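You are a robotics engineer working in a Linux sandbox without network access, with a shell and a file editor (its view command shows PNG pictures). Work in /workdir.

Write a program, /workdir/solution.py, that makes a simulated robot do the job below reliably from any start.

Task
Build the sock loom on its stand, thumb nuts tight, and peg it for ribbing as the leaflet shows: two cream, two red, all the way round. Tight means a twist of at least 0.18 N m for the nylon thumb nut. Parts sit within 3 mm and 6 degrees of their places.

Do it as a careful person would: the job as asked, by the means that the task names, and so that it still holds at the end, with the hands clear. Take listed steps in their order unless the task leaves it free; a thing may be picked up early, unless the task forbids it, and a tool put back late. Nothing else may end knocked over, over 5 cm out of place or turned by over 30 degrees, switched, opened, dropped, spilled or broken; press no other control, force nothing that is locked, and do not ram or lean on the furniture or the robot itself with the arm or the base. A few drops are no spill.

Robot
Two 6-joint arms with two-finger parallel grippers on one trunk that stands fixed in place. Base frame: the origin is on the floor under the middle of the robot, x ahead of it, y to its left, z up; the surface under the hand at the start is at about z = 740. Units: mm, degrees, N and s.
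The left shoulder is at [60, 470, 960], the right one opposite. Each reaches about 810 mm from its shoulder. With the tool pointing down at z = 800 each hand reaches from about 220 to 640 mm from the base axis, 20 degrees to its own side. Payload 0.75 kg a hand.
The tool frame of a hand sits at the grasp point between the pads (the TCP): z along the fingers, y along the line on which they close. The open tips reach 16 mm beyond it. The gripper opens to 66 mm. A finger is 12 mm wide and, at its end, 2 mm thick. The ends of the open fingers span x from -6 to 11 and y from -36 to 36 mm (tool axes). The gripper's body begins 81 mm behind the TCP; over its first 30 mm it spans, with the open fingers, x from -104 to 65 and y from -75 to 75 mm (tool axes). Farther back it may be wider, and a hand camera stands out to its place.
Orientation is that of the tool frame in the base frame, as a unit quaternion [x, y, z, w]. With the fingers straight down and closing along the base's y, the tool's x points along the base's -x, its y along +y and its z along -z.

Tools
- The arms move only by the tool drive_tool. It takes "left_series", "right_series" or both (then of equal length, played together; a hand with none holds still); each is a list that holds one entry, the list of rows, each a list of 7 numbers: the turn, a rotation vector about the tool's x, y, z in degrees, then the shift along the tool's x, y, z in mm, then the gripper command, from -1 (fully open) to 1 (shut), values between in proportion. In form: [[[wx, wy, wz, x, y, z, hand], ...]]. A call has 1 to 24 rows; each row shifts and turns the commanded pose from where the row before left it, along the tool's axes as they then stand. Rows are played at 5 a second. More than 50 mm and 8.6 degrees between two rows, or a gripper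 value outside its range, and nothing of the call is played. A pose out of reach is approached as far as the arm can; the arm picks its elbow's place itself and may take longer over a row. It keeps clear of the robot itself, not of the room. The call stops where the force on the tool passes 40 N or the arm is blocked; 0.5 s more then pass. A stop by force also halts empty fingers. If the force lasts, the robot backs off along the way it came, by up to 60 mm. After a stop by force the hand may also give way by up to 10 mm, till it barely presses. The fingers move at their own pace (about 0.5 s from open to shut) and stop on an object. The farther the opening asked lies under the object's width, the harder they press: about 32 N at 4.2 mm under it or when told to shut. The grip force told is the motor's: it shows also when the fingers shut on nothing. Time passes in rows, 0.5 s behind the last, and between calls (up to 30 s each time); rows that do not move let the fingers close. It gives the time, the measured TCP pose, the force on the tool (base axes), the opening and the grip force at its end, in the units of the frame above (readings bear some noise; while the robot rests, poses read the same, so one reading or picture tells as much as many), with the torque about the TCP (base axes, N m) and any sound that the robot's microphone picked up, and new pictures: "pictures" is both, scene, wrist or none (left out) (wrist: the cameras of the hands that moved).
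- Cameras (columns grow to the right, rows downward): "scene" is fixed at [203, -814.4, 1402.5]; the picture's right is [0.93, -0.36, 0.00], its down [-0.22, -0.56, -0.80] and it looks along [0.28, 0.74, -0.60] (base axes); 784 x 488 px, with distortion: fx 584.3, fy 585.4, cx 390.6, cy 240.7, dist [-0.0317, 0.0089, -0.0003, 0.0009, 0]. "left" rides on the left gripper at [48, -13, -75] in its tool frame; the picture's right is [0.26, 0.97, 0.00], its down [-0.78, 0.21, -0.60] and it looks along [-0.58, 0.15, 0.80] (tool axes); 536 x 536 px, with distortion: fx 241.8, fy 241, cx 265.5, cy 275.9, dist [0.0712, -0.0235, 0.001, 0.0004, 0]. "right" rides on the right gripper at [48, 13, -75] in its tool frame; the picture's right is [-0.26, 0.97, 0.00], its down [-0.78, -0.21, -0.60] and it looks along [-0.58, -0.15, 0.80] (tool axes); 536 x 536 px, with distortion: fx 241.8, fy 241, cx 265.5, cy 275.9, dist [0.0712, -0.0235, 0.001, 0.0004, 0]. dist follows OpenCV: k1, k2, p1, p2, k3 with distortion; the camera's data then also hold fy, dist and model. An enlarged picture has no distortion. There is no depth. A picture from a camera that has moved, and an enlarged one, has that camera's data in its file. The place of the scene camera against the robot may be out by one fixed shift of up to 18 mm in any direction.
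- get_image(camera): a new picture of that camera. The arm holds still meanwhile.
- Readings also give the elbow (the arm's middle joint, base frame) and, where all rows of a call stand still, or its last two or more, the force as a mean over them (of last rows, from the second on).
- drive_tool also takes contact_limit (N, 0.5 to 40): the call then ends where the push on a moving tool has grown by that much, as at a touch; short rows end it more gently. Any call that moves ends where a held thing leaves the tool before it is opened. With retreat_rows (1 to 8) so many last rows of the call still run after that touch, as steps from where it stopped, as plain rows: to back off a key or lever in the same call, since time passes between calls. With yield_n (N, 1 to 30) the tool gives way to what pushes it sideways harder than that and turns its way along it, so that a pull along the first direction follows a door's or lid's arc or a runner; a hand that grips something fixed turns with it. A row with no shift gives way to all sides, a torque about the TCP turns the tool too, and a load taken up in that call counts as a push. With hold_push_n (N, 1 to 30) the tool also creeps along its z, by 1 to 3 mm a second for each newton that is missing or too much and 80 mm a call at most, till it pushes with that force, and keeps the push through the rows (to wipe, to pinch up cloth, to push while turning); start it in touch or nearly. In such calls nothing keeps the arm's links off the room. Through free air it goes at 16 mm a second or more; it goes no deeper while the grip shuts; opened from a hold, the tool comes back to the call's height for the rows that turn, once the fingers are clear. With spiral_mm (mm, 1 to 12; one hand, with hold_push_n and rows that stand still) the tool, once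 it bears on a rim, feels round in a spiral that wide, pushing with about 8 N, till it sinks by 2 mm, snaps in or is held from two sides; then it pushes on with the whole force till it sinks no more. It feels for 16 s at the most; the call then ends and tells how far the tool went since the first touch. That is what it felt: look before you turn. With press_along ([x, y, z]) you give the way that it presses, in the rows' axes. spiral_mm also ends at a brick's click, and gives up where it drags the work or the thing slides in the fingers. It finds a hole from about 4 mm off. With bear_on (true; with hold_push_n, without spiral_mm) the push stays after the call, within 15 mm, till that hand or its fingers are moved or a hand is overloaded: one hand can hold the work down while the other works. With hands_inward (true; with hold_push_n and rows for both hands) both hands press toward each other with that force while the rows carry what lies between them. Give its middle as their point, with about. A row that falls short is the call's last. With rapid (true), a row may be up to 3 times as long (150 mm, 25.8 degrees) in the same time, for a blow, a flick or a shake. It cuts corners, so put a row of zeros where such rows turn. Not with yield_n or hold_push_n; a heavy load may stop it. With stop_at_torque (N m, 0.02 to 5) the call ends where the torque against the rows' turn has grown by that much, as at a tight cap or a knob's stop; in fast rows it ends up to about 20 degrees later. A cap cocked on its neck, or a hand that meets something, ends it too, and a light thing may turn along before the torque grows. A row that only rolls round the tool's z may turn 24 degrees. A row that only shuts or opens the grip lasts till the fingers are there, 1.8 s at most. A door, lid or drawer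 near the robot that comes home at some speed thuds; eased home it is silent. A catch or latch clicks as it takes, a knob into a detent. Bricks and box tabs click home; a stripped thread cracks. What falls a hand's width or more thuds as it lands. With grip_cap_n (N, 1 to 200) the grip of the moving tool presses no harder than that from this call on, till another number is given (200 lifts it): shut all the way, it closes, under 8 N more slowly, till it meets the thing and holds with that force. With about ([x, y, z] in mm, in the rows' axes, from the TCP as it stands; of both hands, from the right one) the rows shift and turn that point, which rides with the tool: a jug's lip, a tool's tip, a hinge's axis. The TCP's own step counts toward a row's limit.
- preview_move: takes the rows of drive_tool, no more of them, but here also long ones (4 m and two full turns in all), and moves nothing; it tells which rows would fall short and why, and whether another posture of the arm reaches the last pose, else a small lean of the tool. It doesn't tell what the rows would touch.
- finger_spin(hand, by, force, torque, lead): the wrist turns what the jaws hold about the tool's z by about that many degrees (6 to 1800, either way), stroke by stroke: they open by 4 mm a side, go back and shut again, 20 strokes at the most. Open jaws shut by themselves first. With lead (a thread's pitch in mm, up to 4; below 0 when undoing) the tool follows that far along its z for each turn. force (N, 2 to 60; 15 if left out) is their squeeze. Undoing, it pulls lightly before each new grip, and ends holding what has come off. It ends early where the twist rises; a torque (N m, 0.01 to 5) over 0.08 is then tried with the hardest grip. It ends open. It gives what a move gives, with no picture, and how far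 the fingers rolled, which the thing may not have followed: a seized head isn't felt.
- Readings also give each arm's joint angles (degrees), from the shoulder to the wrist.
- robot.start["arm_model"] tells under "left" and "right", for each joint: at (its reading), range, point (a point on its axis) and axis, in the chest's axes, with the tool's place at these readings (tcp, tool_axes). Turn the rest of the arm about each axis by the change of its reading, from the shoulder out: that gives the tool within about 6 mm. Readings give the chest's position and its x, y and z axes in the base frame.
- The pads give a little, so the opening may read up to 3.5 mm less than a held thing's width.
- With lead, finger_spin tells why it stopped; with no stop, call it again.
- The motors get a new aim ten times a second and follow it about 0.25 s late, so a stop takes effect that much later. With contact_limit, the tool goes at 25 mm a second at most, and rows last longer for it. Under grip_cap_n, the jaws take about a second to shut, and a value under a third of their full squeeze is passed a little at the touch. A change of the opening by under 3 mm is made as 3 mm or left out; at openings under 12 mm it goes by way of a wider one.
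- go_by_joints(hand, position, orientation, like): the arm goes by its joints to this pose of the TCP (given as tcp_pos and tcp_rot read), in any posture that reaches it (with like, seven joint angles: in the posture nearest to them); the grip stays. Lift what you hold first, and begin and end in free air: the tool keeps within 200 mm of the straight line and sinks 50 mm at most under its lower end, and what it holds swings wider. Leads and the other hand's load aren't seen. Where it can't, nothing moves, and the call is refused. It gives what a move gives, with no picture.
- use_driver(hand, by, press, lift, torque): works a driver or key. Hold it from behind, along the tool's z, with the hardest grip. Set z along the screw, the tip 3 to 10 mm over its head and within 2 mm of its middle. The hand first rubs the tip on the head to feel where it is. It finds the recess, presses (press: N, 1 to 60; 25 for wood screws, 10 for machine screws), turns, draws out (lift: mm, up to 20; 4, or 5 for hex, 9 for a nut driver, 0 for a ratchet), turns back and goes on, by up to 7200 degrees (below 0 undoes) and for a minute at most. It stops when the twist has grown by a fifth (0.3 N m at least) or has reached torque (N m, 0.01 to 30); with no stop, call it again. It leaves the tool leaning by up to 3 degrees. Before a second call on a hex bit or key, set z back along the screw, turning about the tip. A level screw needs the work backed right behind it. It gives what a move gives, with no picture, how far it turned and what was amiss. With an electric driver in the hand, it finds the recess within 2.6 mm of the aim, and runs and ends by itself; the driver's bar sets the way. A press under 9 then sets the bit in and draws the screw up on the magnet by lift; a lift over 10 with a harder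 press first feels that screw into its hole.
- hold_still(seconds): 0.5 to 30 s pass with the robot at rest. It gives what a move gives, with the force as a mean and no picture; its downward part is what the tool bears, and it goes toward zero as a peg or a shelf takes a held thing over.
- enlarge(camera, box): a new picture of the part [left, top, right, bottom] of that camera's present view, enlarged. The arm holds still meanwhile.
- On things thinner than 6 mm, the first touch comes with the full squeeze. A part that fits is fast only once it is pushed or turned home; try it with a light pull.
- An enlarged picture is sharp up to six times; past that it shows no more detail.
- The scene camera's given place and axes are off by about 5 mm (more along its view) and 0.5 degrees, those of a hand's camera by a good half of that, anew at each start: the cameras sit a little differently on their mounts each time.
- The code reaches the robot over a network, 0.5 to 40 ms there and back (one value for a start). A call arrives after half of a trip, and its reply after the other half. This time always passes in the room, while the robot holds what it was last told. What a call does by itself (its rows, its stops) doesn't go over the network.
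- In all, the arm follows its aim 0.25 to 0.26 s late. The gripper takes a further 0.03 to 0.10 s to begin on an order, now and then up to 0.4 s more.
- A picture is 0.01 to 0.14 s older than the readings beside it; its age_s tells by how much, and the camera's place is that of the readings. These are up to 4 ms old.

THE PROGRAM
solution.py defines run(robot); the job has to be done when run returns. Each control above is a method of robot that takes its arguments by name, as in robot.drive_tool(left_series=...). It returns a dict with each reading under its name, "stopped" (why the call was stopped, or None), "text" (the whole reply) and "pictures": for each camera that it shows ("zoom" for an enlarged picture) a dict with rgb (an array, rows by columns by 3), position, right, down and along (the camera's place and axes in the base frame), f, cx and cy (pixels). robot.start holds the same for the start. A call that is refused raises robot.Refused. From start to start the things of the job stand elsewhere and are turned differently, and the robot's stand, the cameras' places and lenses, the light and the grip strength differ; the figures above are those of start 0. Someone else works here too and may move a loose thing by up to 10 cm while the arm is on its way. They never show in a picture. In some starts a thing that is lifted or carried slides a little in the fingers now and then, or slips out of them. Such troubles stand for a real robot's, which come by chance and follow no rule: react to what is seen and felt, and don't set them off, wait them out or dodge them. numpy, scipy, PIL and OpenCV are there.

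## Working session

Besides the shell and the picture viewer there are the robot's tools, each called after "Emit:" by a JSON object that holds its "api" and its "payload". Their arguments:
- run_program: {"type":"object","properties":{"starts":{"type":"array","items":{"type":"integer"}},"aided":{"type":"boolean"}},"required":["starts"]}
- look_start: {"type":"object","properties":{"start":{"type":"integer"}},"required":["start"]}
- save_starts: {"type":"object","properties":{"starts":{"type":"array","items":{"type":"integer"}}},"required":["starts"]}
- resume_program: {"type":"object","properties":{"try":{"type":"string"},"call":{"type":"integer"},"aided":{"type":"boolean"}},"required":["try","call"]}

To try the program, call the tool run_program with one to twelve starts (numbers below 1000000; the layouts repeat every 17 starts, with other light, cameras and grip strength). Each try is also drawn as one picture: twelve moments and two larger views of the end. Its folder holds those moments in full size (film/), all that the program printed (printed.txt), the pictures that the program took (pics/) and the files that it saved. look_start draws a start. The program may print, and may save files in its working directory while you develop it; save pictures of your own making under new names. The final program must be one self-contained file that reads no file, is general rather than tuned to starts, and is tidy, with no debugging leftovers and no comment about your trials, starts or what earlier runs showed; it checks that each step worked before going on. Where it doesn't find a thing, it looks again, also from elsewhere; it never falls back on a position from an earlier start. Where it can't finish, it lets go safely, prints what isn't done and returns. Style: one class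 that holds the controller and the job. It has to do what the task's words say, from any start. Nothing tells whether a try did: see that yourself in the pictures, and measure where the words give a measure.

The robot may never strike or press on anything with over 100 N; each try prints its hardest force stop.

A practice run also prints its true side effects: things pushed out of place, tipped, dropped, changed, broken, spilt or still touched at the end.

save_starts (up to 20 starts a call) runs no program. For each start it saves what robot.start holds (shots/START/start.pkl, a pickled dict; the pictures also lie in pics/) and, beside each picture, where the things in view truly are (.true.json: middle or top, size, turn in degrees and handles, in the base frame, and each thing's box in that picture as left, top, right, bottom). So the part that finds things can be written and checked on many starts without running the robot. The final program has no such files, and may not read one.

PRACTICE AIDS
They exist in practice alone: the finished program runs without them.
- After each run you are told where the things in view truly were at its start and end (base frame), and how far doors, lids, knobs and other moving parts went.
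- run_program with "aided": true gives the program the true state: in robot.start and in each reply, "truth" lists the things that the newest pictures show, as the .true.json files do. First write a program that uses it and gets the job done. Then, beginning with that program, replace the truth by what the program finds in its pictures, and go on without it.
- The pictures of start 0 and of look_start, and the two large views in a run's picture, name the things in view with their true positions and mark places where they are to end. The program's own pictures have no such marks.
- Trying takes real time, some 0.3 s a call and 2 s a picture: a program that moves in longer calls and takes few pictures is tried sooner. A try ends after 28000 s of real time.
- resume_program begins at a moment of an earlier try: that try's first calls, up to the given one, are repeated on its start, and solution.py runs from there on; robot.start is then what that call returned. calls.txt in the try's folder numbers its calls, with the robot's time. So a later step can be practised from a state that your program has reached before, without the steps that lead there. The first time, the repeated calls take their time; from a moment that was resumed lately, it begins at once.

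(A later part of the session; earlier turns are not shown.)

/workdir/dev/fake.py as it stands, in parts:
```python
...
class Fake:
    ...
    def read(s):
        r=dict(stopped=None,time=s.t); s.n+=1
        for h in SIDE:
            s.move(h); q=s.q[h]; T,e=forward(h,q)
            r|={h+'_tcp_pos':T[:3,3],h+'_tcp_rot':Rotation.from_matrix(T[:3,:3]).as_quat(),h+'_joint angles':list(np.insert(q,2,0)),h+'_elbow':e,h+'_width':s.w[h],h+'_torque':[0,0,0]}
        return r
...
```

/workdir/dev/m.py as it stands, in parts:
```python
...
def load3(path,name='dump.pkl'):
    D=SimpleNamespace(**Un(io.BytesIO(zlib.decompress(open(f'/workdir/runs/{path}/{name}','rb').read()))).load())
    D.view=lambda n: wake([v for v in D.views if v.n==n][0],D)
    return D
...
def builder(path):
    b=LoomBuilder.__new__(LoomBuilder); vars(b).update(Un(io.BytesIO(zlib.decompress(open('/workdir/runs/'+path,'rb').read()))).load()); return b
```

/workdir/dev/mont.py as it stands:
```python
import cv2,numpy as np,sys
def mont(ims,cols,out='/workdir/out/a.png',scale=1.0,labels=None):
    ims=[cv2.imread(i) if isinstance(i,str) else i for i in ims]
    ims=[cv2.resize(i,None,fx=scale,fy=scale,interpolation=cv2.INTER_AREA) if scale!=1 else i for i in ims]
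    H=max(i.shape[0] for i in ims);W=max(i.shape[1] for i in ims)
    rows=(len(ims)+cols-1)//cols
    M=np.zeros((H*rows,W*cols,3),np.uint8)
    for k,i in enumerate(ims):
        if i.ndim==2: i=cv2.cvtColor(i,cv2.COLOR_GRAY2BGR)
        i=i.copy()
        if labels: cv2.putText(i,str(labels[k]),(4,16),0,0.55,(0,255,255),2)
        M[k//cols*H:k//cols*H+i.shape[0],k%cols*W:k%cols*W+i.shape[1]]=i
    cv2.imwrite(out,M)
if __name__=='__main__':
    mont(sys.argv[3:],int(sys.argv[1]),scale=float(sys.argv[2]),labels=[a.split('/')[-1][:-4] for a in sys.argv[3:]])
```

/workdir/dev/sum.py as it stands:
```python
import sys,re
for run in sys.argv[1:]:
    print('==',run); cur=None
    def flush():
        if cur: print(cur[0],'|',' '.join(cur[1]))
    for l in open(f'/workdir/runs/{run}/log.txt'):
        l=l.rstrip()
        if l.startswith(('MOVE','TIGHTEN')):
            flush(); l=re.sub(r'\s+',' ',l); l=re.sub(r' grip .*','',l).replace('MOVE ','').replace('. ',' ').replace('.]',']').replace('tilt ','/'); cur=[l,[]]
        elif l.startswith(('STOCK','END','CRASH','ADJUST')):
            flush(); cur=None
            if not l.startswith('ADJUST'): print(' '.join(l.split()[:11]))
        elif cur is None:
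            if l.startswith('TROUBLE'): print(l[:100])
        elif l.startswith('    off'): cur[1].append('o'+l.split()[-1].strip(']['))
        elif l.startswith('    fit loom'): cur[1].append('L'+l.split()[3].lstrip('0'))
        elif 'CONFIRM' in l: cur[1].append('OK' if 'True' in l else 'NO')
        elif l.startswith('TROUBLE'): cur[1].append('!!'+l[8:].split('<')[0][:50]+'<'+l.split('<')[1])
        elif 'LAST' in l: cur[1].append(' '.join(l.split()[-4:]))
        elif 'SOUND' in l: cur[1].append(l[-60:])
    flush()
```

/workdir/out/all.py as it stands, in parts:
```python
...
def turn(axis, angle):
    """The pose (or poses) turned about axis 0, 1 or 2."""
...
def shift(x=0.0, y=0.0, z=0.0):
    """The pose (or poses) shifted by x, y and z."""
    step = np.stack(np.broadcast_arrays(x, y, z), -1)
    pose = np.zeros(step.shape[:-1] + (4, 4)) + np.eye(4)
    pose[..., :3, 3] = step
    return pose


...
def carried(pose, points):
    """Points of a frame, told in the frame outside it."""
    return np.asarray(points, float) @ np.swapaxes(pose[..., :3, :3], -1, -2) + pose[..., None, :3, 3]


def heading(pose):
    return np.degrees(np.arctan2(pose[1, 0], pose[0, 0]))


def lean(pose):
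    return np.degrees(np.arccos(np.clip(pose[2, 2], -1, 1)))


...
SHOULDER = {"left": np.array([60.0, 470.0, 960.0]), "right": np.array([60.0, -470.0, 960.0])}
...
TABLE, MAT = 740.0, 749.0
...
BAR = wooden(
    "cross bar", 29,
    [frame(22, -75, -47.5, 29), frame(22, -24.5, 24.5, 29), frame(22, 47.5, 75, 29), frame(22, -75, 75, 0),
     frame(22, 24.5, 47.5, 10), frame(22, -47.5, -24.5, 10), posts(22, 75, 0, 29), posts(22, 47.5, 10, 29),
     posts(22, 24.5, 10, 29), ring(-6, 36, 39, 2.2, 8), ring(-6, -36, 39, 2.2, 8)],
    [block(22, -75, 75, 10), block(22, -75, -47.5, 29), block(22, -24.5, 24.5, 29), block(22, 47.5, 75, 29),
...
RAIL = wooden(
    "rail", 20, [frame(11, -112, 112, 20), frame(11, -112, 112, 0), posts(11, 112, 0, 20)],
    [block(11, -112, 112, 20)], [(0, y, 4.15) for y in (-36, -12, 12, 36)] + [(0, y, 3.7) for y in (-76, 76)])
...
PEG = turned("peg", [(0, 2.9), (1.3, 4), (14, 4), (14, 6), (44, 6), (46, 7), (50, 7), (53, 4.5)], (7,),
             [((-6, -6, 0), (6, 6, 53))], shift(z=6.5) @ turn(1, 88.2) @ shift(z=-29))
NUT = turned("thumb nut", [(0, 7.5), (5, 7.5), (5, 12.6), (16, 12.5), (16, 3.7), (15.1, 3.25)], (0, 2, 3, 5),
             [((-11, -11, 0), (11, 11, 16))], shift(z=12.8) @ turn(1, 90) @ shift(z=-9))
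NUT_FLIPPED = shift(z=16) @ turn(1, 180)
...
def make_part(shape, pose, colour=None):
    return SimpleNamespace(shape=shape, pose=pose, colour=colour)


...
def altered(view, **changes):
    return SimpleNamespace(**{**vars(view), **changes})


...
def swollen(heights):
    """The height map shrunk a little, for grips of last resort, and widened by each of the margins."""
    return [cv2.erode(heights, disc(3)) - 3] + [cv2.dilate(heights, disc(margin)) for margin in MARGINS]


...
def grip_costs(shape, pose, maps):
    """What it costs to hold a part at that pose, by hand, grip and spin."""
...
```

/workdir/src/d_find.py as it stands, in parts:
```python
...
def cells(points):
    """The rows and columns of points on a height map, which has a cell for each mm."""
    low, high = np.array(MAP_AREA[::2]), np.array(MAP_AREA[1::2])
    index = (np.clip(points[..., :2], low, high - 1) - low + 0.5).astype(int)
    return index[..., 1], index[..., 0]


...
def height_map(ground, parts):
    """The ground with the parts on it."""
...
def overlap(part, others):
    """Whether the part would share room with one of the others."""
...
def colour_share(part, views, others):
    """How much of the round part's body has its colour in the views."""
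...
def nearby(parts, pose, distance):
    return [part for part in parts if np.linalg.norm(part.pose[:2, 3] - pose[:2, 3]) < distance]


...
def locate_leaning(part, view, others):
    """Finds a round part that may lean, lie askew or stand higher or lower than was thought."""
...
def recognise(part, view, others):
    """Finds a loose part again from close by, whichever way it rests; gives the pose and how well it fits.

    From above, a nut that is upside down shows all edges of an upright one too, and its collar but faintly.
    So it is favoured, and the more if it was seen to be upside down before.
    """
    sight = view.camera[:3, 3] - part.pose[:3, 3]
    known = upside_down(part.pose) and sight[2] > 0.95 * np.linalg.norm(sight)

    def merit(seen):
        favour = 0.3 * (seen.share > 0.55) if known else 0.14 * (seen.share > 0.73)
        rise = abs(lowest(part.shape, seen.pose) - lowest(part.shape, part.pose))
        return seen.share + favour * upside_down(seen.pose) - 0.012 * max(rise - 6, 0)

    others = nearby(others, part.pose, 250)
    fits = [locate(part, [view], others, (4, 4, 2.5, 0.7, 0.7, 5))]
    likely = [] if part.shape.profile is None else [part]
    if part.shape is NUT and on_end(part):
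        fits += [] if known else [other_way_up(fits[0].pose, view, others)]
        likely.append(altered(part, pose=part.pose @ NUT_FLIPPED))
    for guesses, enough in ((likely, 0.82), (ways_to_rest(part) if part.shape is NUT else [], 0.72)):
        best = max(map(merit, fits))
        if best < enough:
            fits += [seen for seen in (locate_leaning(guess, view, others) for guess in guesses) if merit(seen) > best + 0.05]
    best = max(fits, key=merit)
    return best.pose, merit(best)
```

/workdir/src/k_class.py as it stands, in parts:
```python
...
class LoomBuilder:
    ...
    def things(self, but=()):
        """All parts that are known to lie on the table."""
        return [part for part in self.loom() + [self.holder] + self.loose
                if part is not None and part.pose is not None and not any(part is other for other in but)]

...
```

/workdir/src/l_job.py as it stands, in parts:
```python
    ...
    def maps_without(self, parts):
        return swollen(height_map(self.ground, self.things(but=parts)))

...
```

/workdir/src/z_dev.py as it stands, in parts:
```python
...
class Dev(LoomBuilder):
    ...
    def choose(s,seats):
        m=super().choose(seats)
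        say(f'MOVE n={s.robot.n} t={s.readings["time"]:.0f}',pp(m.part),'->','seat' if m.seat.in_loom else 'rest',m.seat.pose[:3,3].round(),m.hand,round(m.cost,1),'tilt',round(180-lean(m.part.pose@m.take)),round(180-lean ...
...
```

```bash
cd /workdir; python3 dev/sum.py $(ls runs | grep ^026) | grep -E "==|!!|TROUBLE|\| $|NO|(o[0-9.-]* .*){5}" | grep -v -E "rest .*\| $" | cut -c1-230; python3 dev/sum.py $(ls runs | grep ^026) | grep TIGHTEN | sed 's/.*OK//' | tr '\n' '|'; echo; grep -h SOUND runs/026*/log.txt | cut -c1-200 | head -20
```

```text
== 026_start51
n=1014 t=1399 peg(534,-261,748) -> seat [514 9 784] right 14.5 /30 30 | L.78/350 L.86/283 o12.2 L.88/312 o L.92/336 o L.84/311 o6.1 o0.3 L.80/246 OK
== 026_start52
n=86 t=108 cros(368,360,750) -> seat [437 141 766] left 8.5 /0 0 | !!the cross bar is not where it was < approach  L.85/2365
n=1022 t=1389 peg(400,-114,770) -> seat [469 84 781] left 10.6 /30 30 | 
n=1232 t=1678 pegR(447,-348,748) -> seat [445 129 782] right 17.3 /45 45 | L.81/158 L.89/435 o9.4 o9.1 o10.9 o9.5 L.84/165 L.92/401 o4.5 o L.89/149 OK
== 026_start55
n=796 t=1134 thum(405,444,749) -> seat [395 -10 797] left 9.2 /15 15 | 
n=799 t=1140 thum(397,437,765)L85 -> seat [395 -10 797] left 15.8 /40 45 | !!the thumb nut is not where it was < approach  L.80/4499
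n=1158 t=1643 peg(475,-184,749) -> seat [400 77 783] right 10.7 /30 30 | L.81/507 L.87/447 o11.8 L.79/403 o9.3 L.79/413 o7.1 o0.9 L.81/433 OK !!no peg is to be seen < choose  L.70/9409
n=1350 t=1910 pegR(434,-343,749) -> seat [425 121 782] right 20.8 /45 45 | L.86/145 L.89/404 o o10.6 o8.9 o11.8 L.89/153 L.80/393 o8.2 o6.9 o-0.1 L.83/134 OK
== 026_start56
n=114 t=177 cros(572,334,749) -> seat [436 -49 767] left 15.2 /30 30 | L.74/111 L.85/594 o4.3 o6.2 o5.9 o5.3 L.86/577 o1.7 o1.5 o1.4 o0.9 L.73/236 OK
== 026_start57
n=86 t=106 cros(458,207,750) -> seat [443 88 767] left 9.4 /0 0 | L.85/247 o4.2 o4.3 o4.9 o2.7 o0.9 L.91/214 OK
n=154 t=232 rail(581,-258,748) -> seat [480 17 778] right 13.6 /30 30 | !!stopped in row 7 (right hand): the held thing left< play  L.79/3577
== 026_start59
n=86 t=112 cros(442,397,749) -> seat [429 191 766] left 9.3 /0 0 | L.86/341 o4.7 o2.2 o2.2 o1.8 o1.6 L.90/248 OK
== 026_start60
n=737 t=1034 thum(517,345,749) -> seat [ 349 -102 797] left 12.7 /30 30 | !!the thumb nut is not where it was < approach  L.80/4461
== 026_start62
n=86 t=108 cros(425,239,749) -> seat [431 42 766] left 9.4 /0 0 | L.79/248 o4.6 o5.3 o1.7 o1.5 o1.4 o1.2 L.88/227 OK
n=419 t=584 thum(563,368,748) -> rest [302 -40 748] left 16.3 /0 0 | !!the fingers missed the thumb nut < take  L.81/4885
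== 026_start65
n=112 t=179 cros(589,227,750) -> seat [436 4 767] left 16.8 /0 0 | !!the cross bar is not where it was < approach  L.84/2835
n=170 t=226 cros(577,297,750) -> seat [437 5 767] left 10.6 /15 15 | !!stopped in row 7 (left hand): the held thing left < play  L.82/7648
n=233 t=309 cros(576,295,750) -> seat [437 4 767] left 10.6 /15 15 | L.88/505 o4.2 o3.9 o3.2 o3.2 o1.1 L.83/241 OK
n=1148 t=1597 peg(433,-346,748) -> seat [442 21 781] right 9.1 /15 15 | L.78/480 L.79/332 o11.3 L.84/355 o10.7 L.86/343 o10.3 L.83/334 o11.8 L.84/582 L.88/404 o o-0.2 L.82/489 OK
== 026_start66
n=176 t=264 rail(519,-304,749) -> seat [402 -28 777] right 12.5 /1 0 | !!stopped in row 1 (right hand): the held thing left< play  L.78/4091
n=680 t=941 thum(295,314,749) -> seat [403 47 797] left 8.3 /0 0 | 
n=866 t=1205 thum(290,306,759)L82 -> seat [ 402 -105 797] left 15.3 /37 45 | !!the thumb nut is not where it was < approach  L.80/10803
== 026_start67
n=425 t=602 thum(404,277,749) -> rest [259 0 750] left 16.3 /0 0 | !!the thumb nut is not where it was < approach  L.79/4519
== 026_start71
n=86 t=108 cros(343,226,750) -> seat [433 89 766] left 9.2 /0 0 | L.79/263 o5.3 o5.2 o5.2 o6.5 L.76/266 o2.9 o2.3 o2.2 o1.9 L.84/219 OK
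n=139 t=206 cros(593,257,751) -> seat [433 -51 766] left 15.2 /30 30 | L.84/580 o5.4 o5.4 o1.8 o1.7 o1.6 o1.4 L.80/261 OK
n=418 t=605 thum(668,423,739) -> seat [470 -57 797] left 13.0 /30 30 | 
n=1235 t=1750 pegR(389,-439,739) -> seat [397 4 782] right 9.0 /15 15 | L.77/388 L.80/304 o7.9 o L.81/381 OK !!no peg is to be seen < choose  L.63/3588
 23 11 43 50| LAST right 40 42| 14 31 34 43| 19 27 42 52| 16 26 43 44| 15 23 42 55| 19 7 58 58| 26 21 45 52| 21 26 45 44| 20 29 32 42| 29 31 40 44| 21 12 50 56| 30 35 37 45| 18 24 43 49| 14 27 38 52| 28 29 32 41| 16 37 37 49| 14 19 37 44| 13 24 38 50| 12 14 43 43| 13 27 33 40| left 14 38 40| 18 23 47 50| 28 33 35 41| 12 22 46 51| 29 29 40 44| 12 22 37 44| 25 15 52 58| 27 34 36 47| 28 29 36 42| 17 12 55 54| 8 31 32 44| 13 25 43 50| 13 19 36 49| 15 21 47 54| 14 35 33 42| 13 28 34 40| 13 25 50 53| 11 15 30 43| 27 21 39 49| 12 22 39 46| 13 19 48 43| 11 23 44 48| 3 30 30 41| 13 21 42 49| 14 25 47 49| 10 19 35 41| 2 20 36 43|
```

```bash
cd /workdir; grep -A14 "MOVE n=176" runs/026_start66/log.txt | cut -c1-170; echo; grep -A9 "MOVE n=419" runs/026_start62/log.txt | cut -c1-170;  grep STOCK runs/026_start62/log.txt | sed 's/pegR*([-0-9,]*)//g' | cut -c1-300; grep STOCK runs/026_start55/log.txt | cut -c1-500; grep STOCK runs/026_start71/log.txt | cut -c1-500; cat > dev/j8.py <<'EOF'
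exec(open('/workdir/dev/m.py').read())
ims=[];labs=[]
for run,lo,hi in (('026_start55',797,805),('026_start66',681,685),('026_start66',867,872),('026_start62',420,424)):
    D=load3(run)
    for v in D.views:
        if lo<v.n<=hi: ims.append(D.view(v.n).rgb[:,:,::-1].copy()); labs.append(run[-2:]+':'+str(v.n))
mont(ims,4,scale=.5,labels=labs)
EOF
python3 dev/j8.py
```

```text
MOVE n=176 t=264 rail(519,-304,749) -> seat [402. -28. 777.] right 12.5 tilt 1 0 grip [ 0.  3. 20.]
  anchor 177 right [-0.   1.3  0.4 -0.2  0.1  0.1] None
    fit rail v179 0.97/263 [-1.3  0.7 -0.2 -0.1  0.  -0.1]
  180 slide z=808.9 F [1. 0. 4.] w 31.9 [ 0.4  2.8  0.2 -0.1 -0.1  0.4]
  181 slide z=791.9 F [1. 1. 2.] w 31.9 [-0.6  0.7  1.3 -0.1  0.   0.2]
  182 slide z=768.0 F [-1. -1.  3.] w 31.9 [-0.4 -1.2 -0.6 -0.2  0.4 -0. ]
  184 slide z=828.3 F [ 1.  1. -5.] w 8.4 [-1.2  0.2  0.4 -0.   0.2 -0.1]
TROUBLE stopped in row 1 (right hand): the held thing left the tool; the commanded pose is now the measured one < play < play < follow < travel < reach < take_aim < take_
STOP 185 _elbow: [268.0, -392.9, 1170.2] | right joints allow a turn about the tool's z of: [240.0, -100.0] | chest position: [-0.2, -0.1, 960.0] | chest axes: [[1.0, 0.0
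  188 slide z=903.1 F [ 0. -1. -5.] w 10.9 [ 1.8  1.  10.2  0.5 -1.3  0. ]
  anchor 189 right [-0.   1.3  0.4  0.  -0.2 -0. ] None
    fit loom v192+ 0.78/4091 [ 0.1 -0.4  0.9  0.   0.8 -0.1]
    fit cross bar v192+ 0.95/731 [ 0.5 -0.2 -0.2 -0.1  0.1  0.4]
    fit cross bar v192+ 0.96/730 [ 0.4  0.2 -0.   0.1  0.   0. ]
    fit rail v192+ 0.97/840 [ 1.   1.2 -0.8 -0.  -0.3 -0. ]

MOVE n=419 t=584 thum(563,368,748) -> rest [302. -40. 748.] left 16.3 tilt 0 0 grip [ 3. -1. 20.]
  anchor 420 left [ 0.   1.2  0.4 -0.   0.1  0. ] None
    fit thumb nut v422 0.96/73 [-0.2  0.2  2.5  0.2 -0.1 -0. ]
    fit thumb nut v422 0.57/46 [ 0.2  0.  -0.6  0.   0.8 -0. ]
  423 slide z=810.4 F [0. 0. 2.] w 35.0 [-0.4  0.3 -0.6 -0.   0.2 -0.1]
  424 slide z=793.8 F [2. 0. 4.] w 35.0 [ 0.2 -0.   0.8 -0.1  0.1 -0.1]
  425 slide z=771.6 F [ 2. -1.  3.] w 35.0 [-0.1  0.1  0.5 -0.1  0.  -0.1]
TROUBLE the fingers missed the thumb nut < take < work < work < build < run < <module> < _run_code
  429 slide z=828.3 F [-1.  0. -5.] w 11.1 [-2.   0.5 -2.1  0.   0.3  0.1]
  anchor 430 left [-0.   1.3  0.6 -0.  -0.4 -0. ] None
STOCK n=86 t=108 cpu=85 .. .. .... ...... ...... stan(431,-28,748) 0.0 peg (411,-303,750) 20 rail(511,-303,749) rail(582,-197,749) cros(561,210,749) cros(425,239,749)      L88    L88   thum(455,327,748) thum(410,330,748) thum(563,368,748) thum(619,369,748)
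STOCK n=479 t=633 cpu=27 xx xx T... ...... ...... stan(430,-27,748) 0.1 peg (411,-303,750) 15    L88       L88  thum(410,330,748) thum(513,359,748) thum(619,369,748)
STOCK n=1391 t=1900 cpu=25 xx xx TTTT xxxxxx xxxxxx stan(430,-25,749) 0.4 peg (411,-303,750) 0
STOCK n=86 t=112 cpu=100 .. .. .... ...... ...... stan(436,68,749) -0.4 peg (415,-206,749) 20 rail(515,-207,748) rail(575,-208,748) cros(373,242,750) cros(552,234,749) pegR(434,-343,749) pegR(410,-380,749) pegR(483,-351,749) pegR(368,-139,749) pegR(466,-134,749) pegR(479,-315,749) peg(375,-360,749) peg(477,-260,749) peg(617,-231,749) peg(475,-184,749) peg(609,-123,749) peg(375,-93,754)L88 thum(332,424,749) thum(405,444,749) thum(603,408,749) thum(591,483,749)
STOCK n=856 t=1198 cpu=30 xx xx TTT. ...... ...... stan(434,65,749) -2.4 peg (415,-207,749) 12 pegR(368,-139,749) pegR(466,-134,749) pegR(410,-380,749) pegR(482,-351,749) pegR(434,-343,749) pegR(479,-315,749) peg(375,-360,749) peg(475,-184,749) peg(609,-123,749) peg(477,-260,749) peg(617,-231,749) thum(479,430,749)
STOCK n=1242 t=1722 cpu=32 xx xx TTTT xxx.xx ...... stan(434,63,749) -2.3 peg (414,-205,749) 7 pegR(434,-343,749) pegR(410,-380,749) pegR(466,-134,749) pegR(483,-351,749) pegR(479,-315,749) pegR(368,-139,749) peg(374,-93,754)L88
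STOCK n=1510 t=2097 cpu=21 xx xx TTTT xxxxxx xxxxxx stan(433,64,749) -2.4 peg (414,-205,749) 0
STOCK n=86 t=108 cpu=101 .. .. .... ...... ...... stan(433,19,748) 0.0 peg (413,-256,750) 19 rail(574,-255,748) rail(490,-257,749) cros(343,226,750) cros(593,257,751) pegR(389,-439,739) pegR(433,-346,756) pegR(522,-400,748) pegR(607,-148,748) pegR(366,-331,748) peg(380,-136,748) peg(367,-214,748) peg(471,-417,748) peg(633,-296,739) peg(527,-368,748) peg(526,-274,748) thum(298,363,748) thum(668,423,739) thum(393,365,748) thum(588,414,748)
STOCK n=1310 t=1819 cpu=42 xx xx TTTT xxxxxx xxx.xx stan(432,17,748) -0.0 peg (413,-256,749) 1 pegR(632,-252,739)
STOCK n=1387 t=1924 cpu=32 xx xx TTTT xxxxxx xxxxxx stan(432,17,748) -0.1 peg (413,-256,749) 0
```

View /workdir/out/a.png

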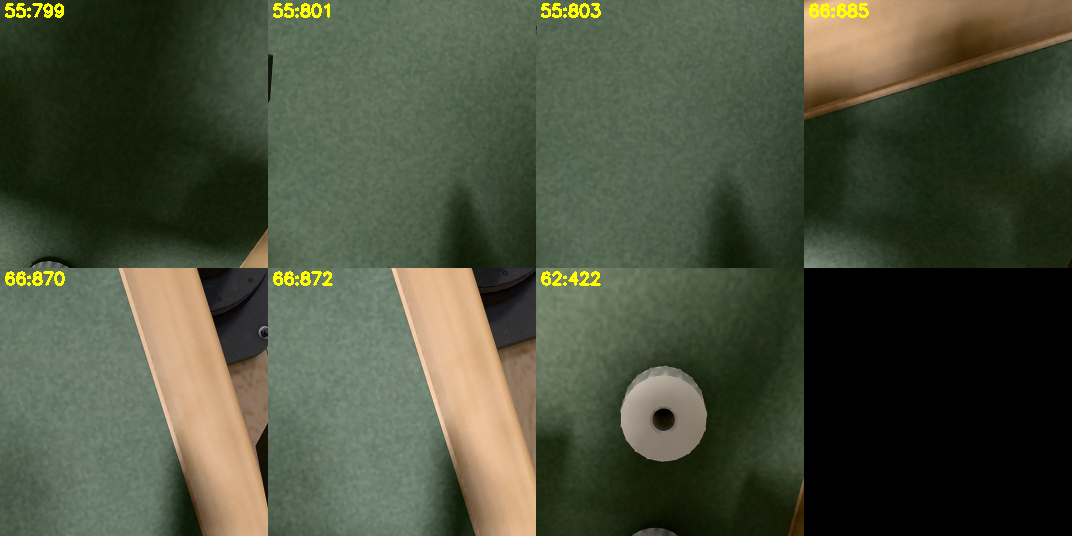

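```bash
cd /workdir; python3 - <<'EOF'
def sub(path, old, new, count=1):
    s=open(path).read()
    assert s.count(old)==count, (path, old, s.count(old))
    open(path,'w').write(s.replace(old,new))
sub('src/d_find.py','''            fits += [seen for seen in (locate_leaning(guess, view, others) for guess in guesses) if merit(seen) > best + 0.05]
''','''            fresh = [locate_leaning(guess, view, others) for guess in guesses]
            fits += [seen for seen in fresh if merit(seen) > best + 0.05
                     and colour_share(altered(part, pose=seen.pose), [view], others) > 0.25]
''')
EOF
cat > dev/j9.py <<'EOF'
exec(open('/workdir/dev/m.py').read())
for run,ns in (('025_start54',[770,798,806]),('024_start47',(944,946,1129,1187)),('024_start44',(766,748)),('026_start55',(799,)),('026_start66',(685,)),('025_start64',(877,))):
    D=load3(run)
    for n in ns:
        fs=[f for f in D.fits if f[0]==n]
        if not fs: continue
        v=D.view(n); f=fs[0]; t=time.time(); s=v.camera[:3,3]-f[2][:3,3]
        pose,m=recognise(make_part(NUT,f[2],'pale'),v,f[4]); print(run,n,round(lean(f[2])),'->',round(m,2),pose[:3,3].round(1),round(lean(pose)),round(colour_share(make_part(NUT,pose,'pale'),[v],f[4]),2))
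EOF
python3 dev/j9.py
cat > dev/k1.py <<'EOF'
exec(open('/workdir/dev/m.py').read())
RUNS='026_start51 026_start52 025_start53 026_start71 026_start55 026_start56 026_start57 025_start58 026_start59 026_start60 025_start61 026_start62 025_start63 025_start64 026_start65 026_start66 026_start67'.split()
def foot(p):
    P=np.vstack([carried(p.pose,s) for s in p.shape.solids])[:,:2]; return cv2.convexHull(np.float32(P))[:,0]
def gap(a,b):
    A,B=foot(a),foot(b)
    return min(min(-cv2.pointPolygonTest(B,tuple(map(float,p)),True) for p in A),min(-cv2.pointPolygonTest(A,tuple(map(float,p)),True) for p in B))
if __name__=='__main__' and len(sys.argv)==1:
    rel={};G={}
    for run in RUNS:
        b=builder(run+'/ck86.pkl'); s=b.stand.pose[:2,3]
        print(run,s.round(),(b.holder.pose[:2,3]-s).round(),round(heading(b.holder.pose)),[((p.pose[:2,3]-s).round().tolist(),round(heading(p.pose))) for p in b.loose if p.shape is RAIL])
        T=b.things()
        for p in b.loose:
            rel.setdefault(p.shape.name,[]).append(p.pose[:2,3]-s)
            for q in T:
                if q is not p and np.linalg.norm(p.pose[:2,3]-q.pose[:2,3])<250: G.setdefault((p.shape.name,q.shape.name),[]).append(gap(p,q))
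    for k,v in rel.items(): print(k,np.percentile(v,[0,5,50,95,100],axis=0).T.round().tolist())
    for k,v in G.items(): print(k,np.sort(v)[:10].round())
EOF
python3 dev/k1.py
```

```text
025_start54 770 10 -> 1.02 [668.6 423.8 760.1] 180 0.92
025_start54 798 12 -> 0.99 [668.  423.7 760.7] 180 0.83
025_start54 806 7 -> 0.95 [667.5 423.2 761.2] 177 0.83
024_start47 944 0 -> 0.85 [688.1 429.2 742.5] 14 1.0
024_start47 946 0 -> 0.92 [688.1 429.2 742.5] 14 1.0
024_start47 1129 0 -> 0.87 [688.1 429.2 743.1] 14 1.0
024_start47 1187 90 -> 0.89 [687.9 429.1 742.4] 14 1.0
024_start44 766 90 -> 0.78 [ 300.2 -112.1  761.2] 90 1.0
024_start44 748 90 -> 0.84 [629.6 383.2 753.4] 90 1.0
026_start55 799 0 -> 0.69 [405.  449.4 746.7] 0 0.0
026_start66 685 0 -> 0.66 [290.2 313.4 768.9] 179 0.0
025_start64 877 0 -> 0.9 [687.6 429.8 743.3] 14 1.0
026_start51 [486. -24.] [ -15. -275.] 1 [([85.0, -273.0], 1), ([145.0, -272.0], 1)]
026_start52 [438.  71.] [ -19. -275.] 0 [([82.0, -274.0], 0), ([142.0, -274.0], 0)]
025_start53 [496.  23.] [ -18. -275.] 0 [([82.0, -275.0], 0), ([60.0, -445.0], 85)]
026_start71 [433.  19.] [ -20. -275.] 0 [([140.0, -275.0], 0), ([56.0, -277.0], 178)]
026_start55 [436.  68.] [ -22. -275.] 0 [([79.0, -276.0], 0), ([138.0, -276.0], 0)]
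026_start56 [436.  21.] [ -19. -275.] 0 [([81.0, -275.0], 0), ([141.0, -275.0], 0)]
026_start57 [443.  18.] [ -22. -275.] 0 [([138.0, -276.0], 0), ([78.0, -276.0], 0)]
025_start58 [431.  72.] [ -19. -275.] 0 [([141.0, -274.0], 0), ([89.0, -263.0], 2)]
026_start59 [430. 121.] [ -18. -275.] 1 [([83.0, -274.0], 0), ([142.0, -274.0], 0)]
026_start60 [385. -26.] [ -18. -275.] 1 [([143.0, -274.0], 1), ([76.0, -343.0], 176)]
025_start61 [434.  18.] [ -21. -275.] 0 [([79.0, -275.0], 0), ([186.0, -338.0], 150)]
026_start62 [431. -28.] [ -20. -275.] 0 [([80.0, -275.0], 0), ([151.0, -169.0], 163)]
025_start63 [486. -34.] [ -21. -275.] 0 [([79.0, -276.0], 0), ([136.0, -182.0], 5)]
025_start64 [484.  69.] [ -21. -275.] 0 [([79.0, -275.0], 0), ([140.0, -276.0], 0)]
026_start65 [436.  75.] [ -17. -275.] 1 [([131.0, -298.0], 1), ([83.0, -274.0], 1)]
026_start66 [438. -28.] [ -19. -275.] 0 [([82.0, -275.0], 0), ([170.0, -342.0], 176)]
026_start67 [389. -78.] [ -18. -276.] 0 [([82.0, -275.0], 0), ([139.0, -163.0], 171)]
rail [[56.0, 70.0, 87.0, 158.0, 186.0], [-445.0, -342.0, -275.0, -177.0, -163.0]]
cross bar [[-153.0, -149.0, 3.0, 154.0, 160.0], [47.0, 130.0, 238.0, 300.0, 324.0]]
peg [[-70.0, -67.0, 36.0, 185.0, 201.0], [-465.0, -448.0, -313.0, -151.0, -143.0]]
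thumb nut [[-143.0, -125.0, 72.0, 183.0, 235.0], [340.0, 343.0, 376.0, 440.0, 450.0]]
('rail', 'peg holder') [23. 39. 40. 51. 51. 51. 51. 51. 51. 51.]
('rail', 'rail') [17. 17. 17. 17. 25. 25. 26. 26. 32. 32.]
('rail', 'peg') [14. 14. 15. 15. 16. 16. 16. 16. 16. 17.]
('cross bar', 'stand') [17. 23. 24. 26. 29. 32. 33. 35. 38. 41.]
('cross bar', 'cross bar') [26. 26. 26. 26. 27. 27. 29. 29. 40. 40.]
('cross bar', 'thumb nut') [20. 26. 34. 38. 41. 43. 44. 44. 48. 49.]
('peg', 'peg holder') [-26. -26. -26. -25. -24. -24. -24. -23.  -1.  -1.]
('peg', 'rail') [14. 14. 15. 15. 16. 16. 16. 16. 16. 17.]
('peg', 'peg') [17. 17. 18. 18. 19. 19. 19. 19. 20. 20.]
('peg', 'stand') [ 8. 25. 25. 26. 26. 26. 28. 28. 29. 30.]
('thumb nut', 'cross bar') [20. 26. 34. 38. 41. 43. 44. 44. 48. 49.]
('thumb nut', 'thumb nut') [18. 18. 20. 20. 24. 24. 28. 28. 29. 29.]
('rail', 'stand') [23. 43. 61.]
('cross bar', 'peg') [141. 163.]
('peg', 'cross bar') [141. 163.]
```

```bash
cd /workdir; cat > dev/k2.py <<'EOF'
exec(open('/workdir/dev/fake.py').read())
exec(open('/workdir/dev/k1.py').read().split('\n',1)[1].split("if __name__")[0])
def scatter(b,rng):
    s=b.stand.pose[:2,3]; b.loose=[]
    def drop(shape,col,box,nominal=None,pn=0,lying=0.):
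        for k in range(2000):
            if k==0 and nominal is not None and rng.random()<pn: xy,a=s+nominal,0
            else: xy,a=s+[rng.uniform(*box[:2]),rng.uniform(*box[2:])],rng.uniform(0,360)
            way=np.eye(4)
            if rng.random()<lying: way=shape.lying if shape is PEG or rng.random()<.6 else NUT_FLIPPED
            p=make_part(shape,shift(*xy)@turn(2,a)@way,col)
            h=b.ground[cells(np.vstack([carried(p.pose,q) for q in shape.solids]))]
            if np.ptp(h)>1 or h.max()>MAT+3 or (shape.profile is None and h.max()<MAT-4): continue
            if np.linalg.norm(xy-SHOULDER['left' if xy[1]>0 else 'right'][:2])>685: continue
            p.pose=shift(z=h.max())@p.pose
            if all(gap(p,q)>15 and not overlap(p,[q]) and not overlap(q,[p]) for q in nearby(b.things(),p.pose,260)): b.loose.append(p); return
        raise SystemExit('full')
    for x in (80,140): drop(RAIL,None,(55,190,-445,-160),[x,-275],.7)
    for y in (190,275): drop(BAR,None,(-155,160,47,325),[20,y],.15)
    for k in range(4): drop(NUT,'pale',(-145,235,340,450),lying=.05)
    for k in range(12): drop(PEG,('pale','red')[k%2],(-70,200,-465,-143),lying=.05)
def plan(b):
    out=[]
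    for step in b.steps:
        while empty:=[s for s in step if not s.filled]:
            try: m=b.choose(empty)
            except Trouble as e: return out+[('FAIL',str(e),[(p.pose[:3,3].round().tolist(),round(lean(p.pose)),round(heading(p.pose))) for p in b.loose if p.shape is empty[0].shape and p.colour==empty[0].colour])]
            if m.cost>60: out.append((m.part.shape.name,m.part.pose[:3,3].round().tolist(),round(lean(m.part.pose)),round(m.cost)))
            b.loose=[p for p in b.loose if p is not m.part]
            if m.seat.in_loom: m.seat.filled=True
            else: b.loose.append(make_part(m.part.shape,m.seat.pose,m.part.colour))
            if len(out)>8: return out+['LOOP']
    return out
if __name__=='__main__':
  for seed in range(int(sys.argv[1]),int(sys.argv[2])):
    run=RUNS[seed%17]; b=builder(run+'/ck86.pkl'); scatter(b,np.random.default_rng(seed)); print(seed,b.stand.pose[:2,3].round(),plan(b),flush=True)
EOF
(timeout 560 python3 dev/k2.py 0 34 > out/k2a.txt 2>&1 &) ; timeout 560 python3 dev/k2.py 34 68 > out/k2b.txt 2>&1; sleep 10; cat out/k2a.txt out/k2b.txt | wc -l;  cat out/k2a.txt out/k2b.txt | grep -v "\[\]$" | cut -c1-260
```

```text
68
2 [496.  23.] [('FAIL', 'no rail can be brought to its seat', [([635.0, -159.0, 748.0], 0, -175)])]
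5 [436.  21.] [('thumb nut', [642.0, 393.0, 753.0], 90, 94)]
13 [484.  69.] [('FAIL', 'no rail can be brought to its seat', [([613.0, -170.0, 749.0], 0, -161)])]
14 [436.  75.] [('FAIL', 'no rail can be brought to its seat', [([568.0, -158.0, 748.0], 0, 23)])]
31 [436.  75.] [('FAIL', 'no rail can be brought to its seat', [([604.0, -115.0, 748.0], 0, -174)])]
46 [486. -34.] [('FAIL', 'no rail can be brought to its seat', [([642.0, -228.0, 749.0], 0, 180)])]
47 [484.  69.] [('FAIL', 'no rail can be brought to its seat', [([615.0, -221.0, 749.0], 0, -157)])]
63 [486. -34.] [('FAIL', 'no cross bar can be brought to its seat', [([643.0, 151.0, 749.0], 0, 176)])]
```

```bash
cd /workdir; cat > dev/k3.py <<'EOF'
exec(open('/workdir/dev/k2.py').read().split("if __name__=='__main__':\n  for")[0])
ims=[]
for seed in (2,13,14,31,46,47,63):
    b=builder(RUNS[seed%17]+'/ck86.pkl'); scatter(b,np.random.default_rng(seed)); r=plan(b)
    step=[s for s in b.steps if not all(x.filled for x in s)][0]; shape=step[0].shape; p=[p for p in b.loose if p.shape is shape][0]
    small=[q for q in b.loose if q.shape.profile is not None]
    c=[grip_costs(shape,p.pose,m).min().round(1) for m in (b.maps_without([p]),b.maps_without([p]+small),swollen(b.ground*0))]
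    one=[(q.pose[:2,3].round().tolist(),c1.round(1)) for q in nearby(small,p.pose,260) for c1 in [grip_costs(shape,p.pose,b.maps_without([p,q])).min()] if np.isfinite(c1)]
    print(seed,p.pose[:2,3].round(),round(heading(p.pose)),c,one)
    H=height_map(b.ground,b.things()); r,c=cells(p.pose[:3,3]); ims.append(cv2.applyColorMap(np.uint8(np.clip((H[r-220:r+180,c-280:c+120]-738)*2.5,0,255)),cv2.COLORMAP_JET))
mont(ims,4,scale=.75,labels=[2,13,14,31,46,47,63])
EOF
python3 dev/k3.py
```

```text
2 [ 635. -159.] -175 [np.float64(inf), np.float64(inf), np.float64(inf)] []
13 [ 613. -170.] -161 [np.float64(inf), np.float64(inf), np.float64(inf)] []
14 [ 568. -158.] 23 [np.float64(inf), np.float64(inf), np.float64(inf)] []
31 [ 604. -115.] -174 [np.float64(inf), np.float64(inf), np.float64(inf)] []
46 [ 642. -228.] 180 [np.float64(inf), np.float64(inf), np.float64(inf)] []
47 [ 615. -221.] -157 [np.float64(inf), np.float64(inf), np.float64(inf)] []
63 [643. 151.] 176 [np.float64(inf), np.float64(inf), np.float64(inf)] []
```

```bash
cd /workdir; ls; ls src dev out; wc -l src/*.py solution.py
```

```text
dev
out
pics
runs
shots
solution.py
src
start0
dev:
a1.py
a10.py
a11.py
a12.py
a2.py
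a3.py
a4.py
a5.py
a6.py
a7.py
a8.py
a9.py
b1.py
b10.py
b11.py
b12.py
b13.py
b14.py
b15.py
b2.py
b3.py
b4.py
b5.py
b6.py
b7.py
b8.py
b9.py
c1.py
c2.py
c3.py
c4.py
c5.py
c6.py
c7.py
c8.py
c9.py
d1.py
d2.py
d3.py
d4.py
d5.py
d6.py
d7.py
d8.py
e1.py
e2.py
e3.py
e4.py
explib.py
f1.py
f2.py
f3.py
f4.py
f5.py
f6.py
f7.py
f8.py
f9.py
fake.py
g1.py
g10.py
g2.py
g3.py
g4.py
g5.py
g6.py
g7.py
g8.py
g9.py
h.py
h1.py
h2.py
h3.py
h4.py
h5.py
h6.py
h7.py
h8.py
h9.py
i1.py
i2.py
j1.py
j2.py
j3.py
j4.py
j5.py
j6.py
j7.py
j8.py
j9.py
k1.py
k2.py
k3.py
kin.py
m.py
mk.sh
mont.py
montage.py
sf.py
st.py
state.py
sum.py
t1.py
tr.py
tr2.py
truth.py
vis.py
x1.py
x2.py
x3.py
x4.py
x5.py
xl.py

out:
R0.pkl
R1.pkl
a.png
a0.png
a7.png
all.py
b.png
cal6.pkl
camposes.pkl
g9a.txt
g9b.txt
j1a.txt
k2a.txt
k2b.txt
known0.pkl
known1.pkl
known10.pkl
known11.pkl
known16.pkl
known2.pkl
known3.pkl
known4.pkl
known5.pkl
known7.pkl
known8.pkl
known9.pkl
l1
l2
m0.png
m1.png
m2.png
nutviews.pkl
r0.png
r6.png
r8.png
s1.txt
s2.txt
sight1.pkl
sight10.pkl
sight16.pkl
sight3.pkl
sight5.pkl
sight9.pkl
solution_023.py
solution_024.py
solution_025.py
solution_026.py
src_bak1
src_bak2
src_bak3
src_bak4
t10.png
t8.png
top0.png
top1.png
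top10.png
top11.png
top12.png
top13.png
top14.png
top15.png
top16.png
top2.png
top3.png
top4.png
top5.png
top6.png
top7.png
top8.png
top9.png

src:
a_head.py
b_shapes.py
c_see.py
d_find.py
e_plan.py
k_class.py
l_job.py
y_run.py
z_dev.py
   138 src/a_head.py
   120 src/b_shapes.py
   167 src/c_see.py
   301 src/d_find.py
   124 src/e_plan.py
   427 src/k_class.py
   320 src/l_job.py
     4 src/y_run.py
   106 src/z_dev.py
  1705 solution.py
  3412 total
```

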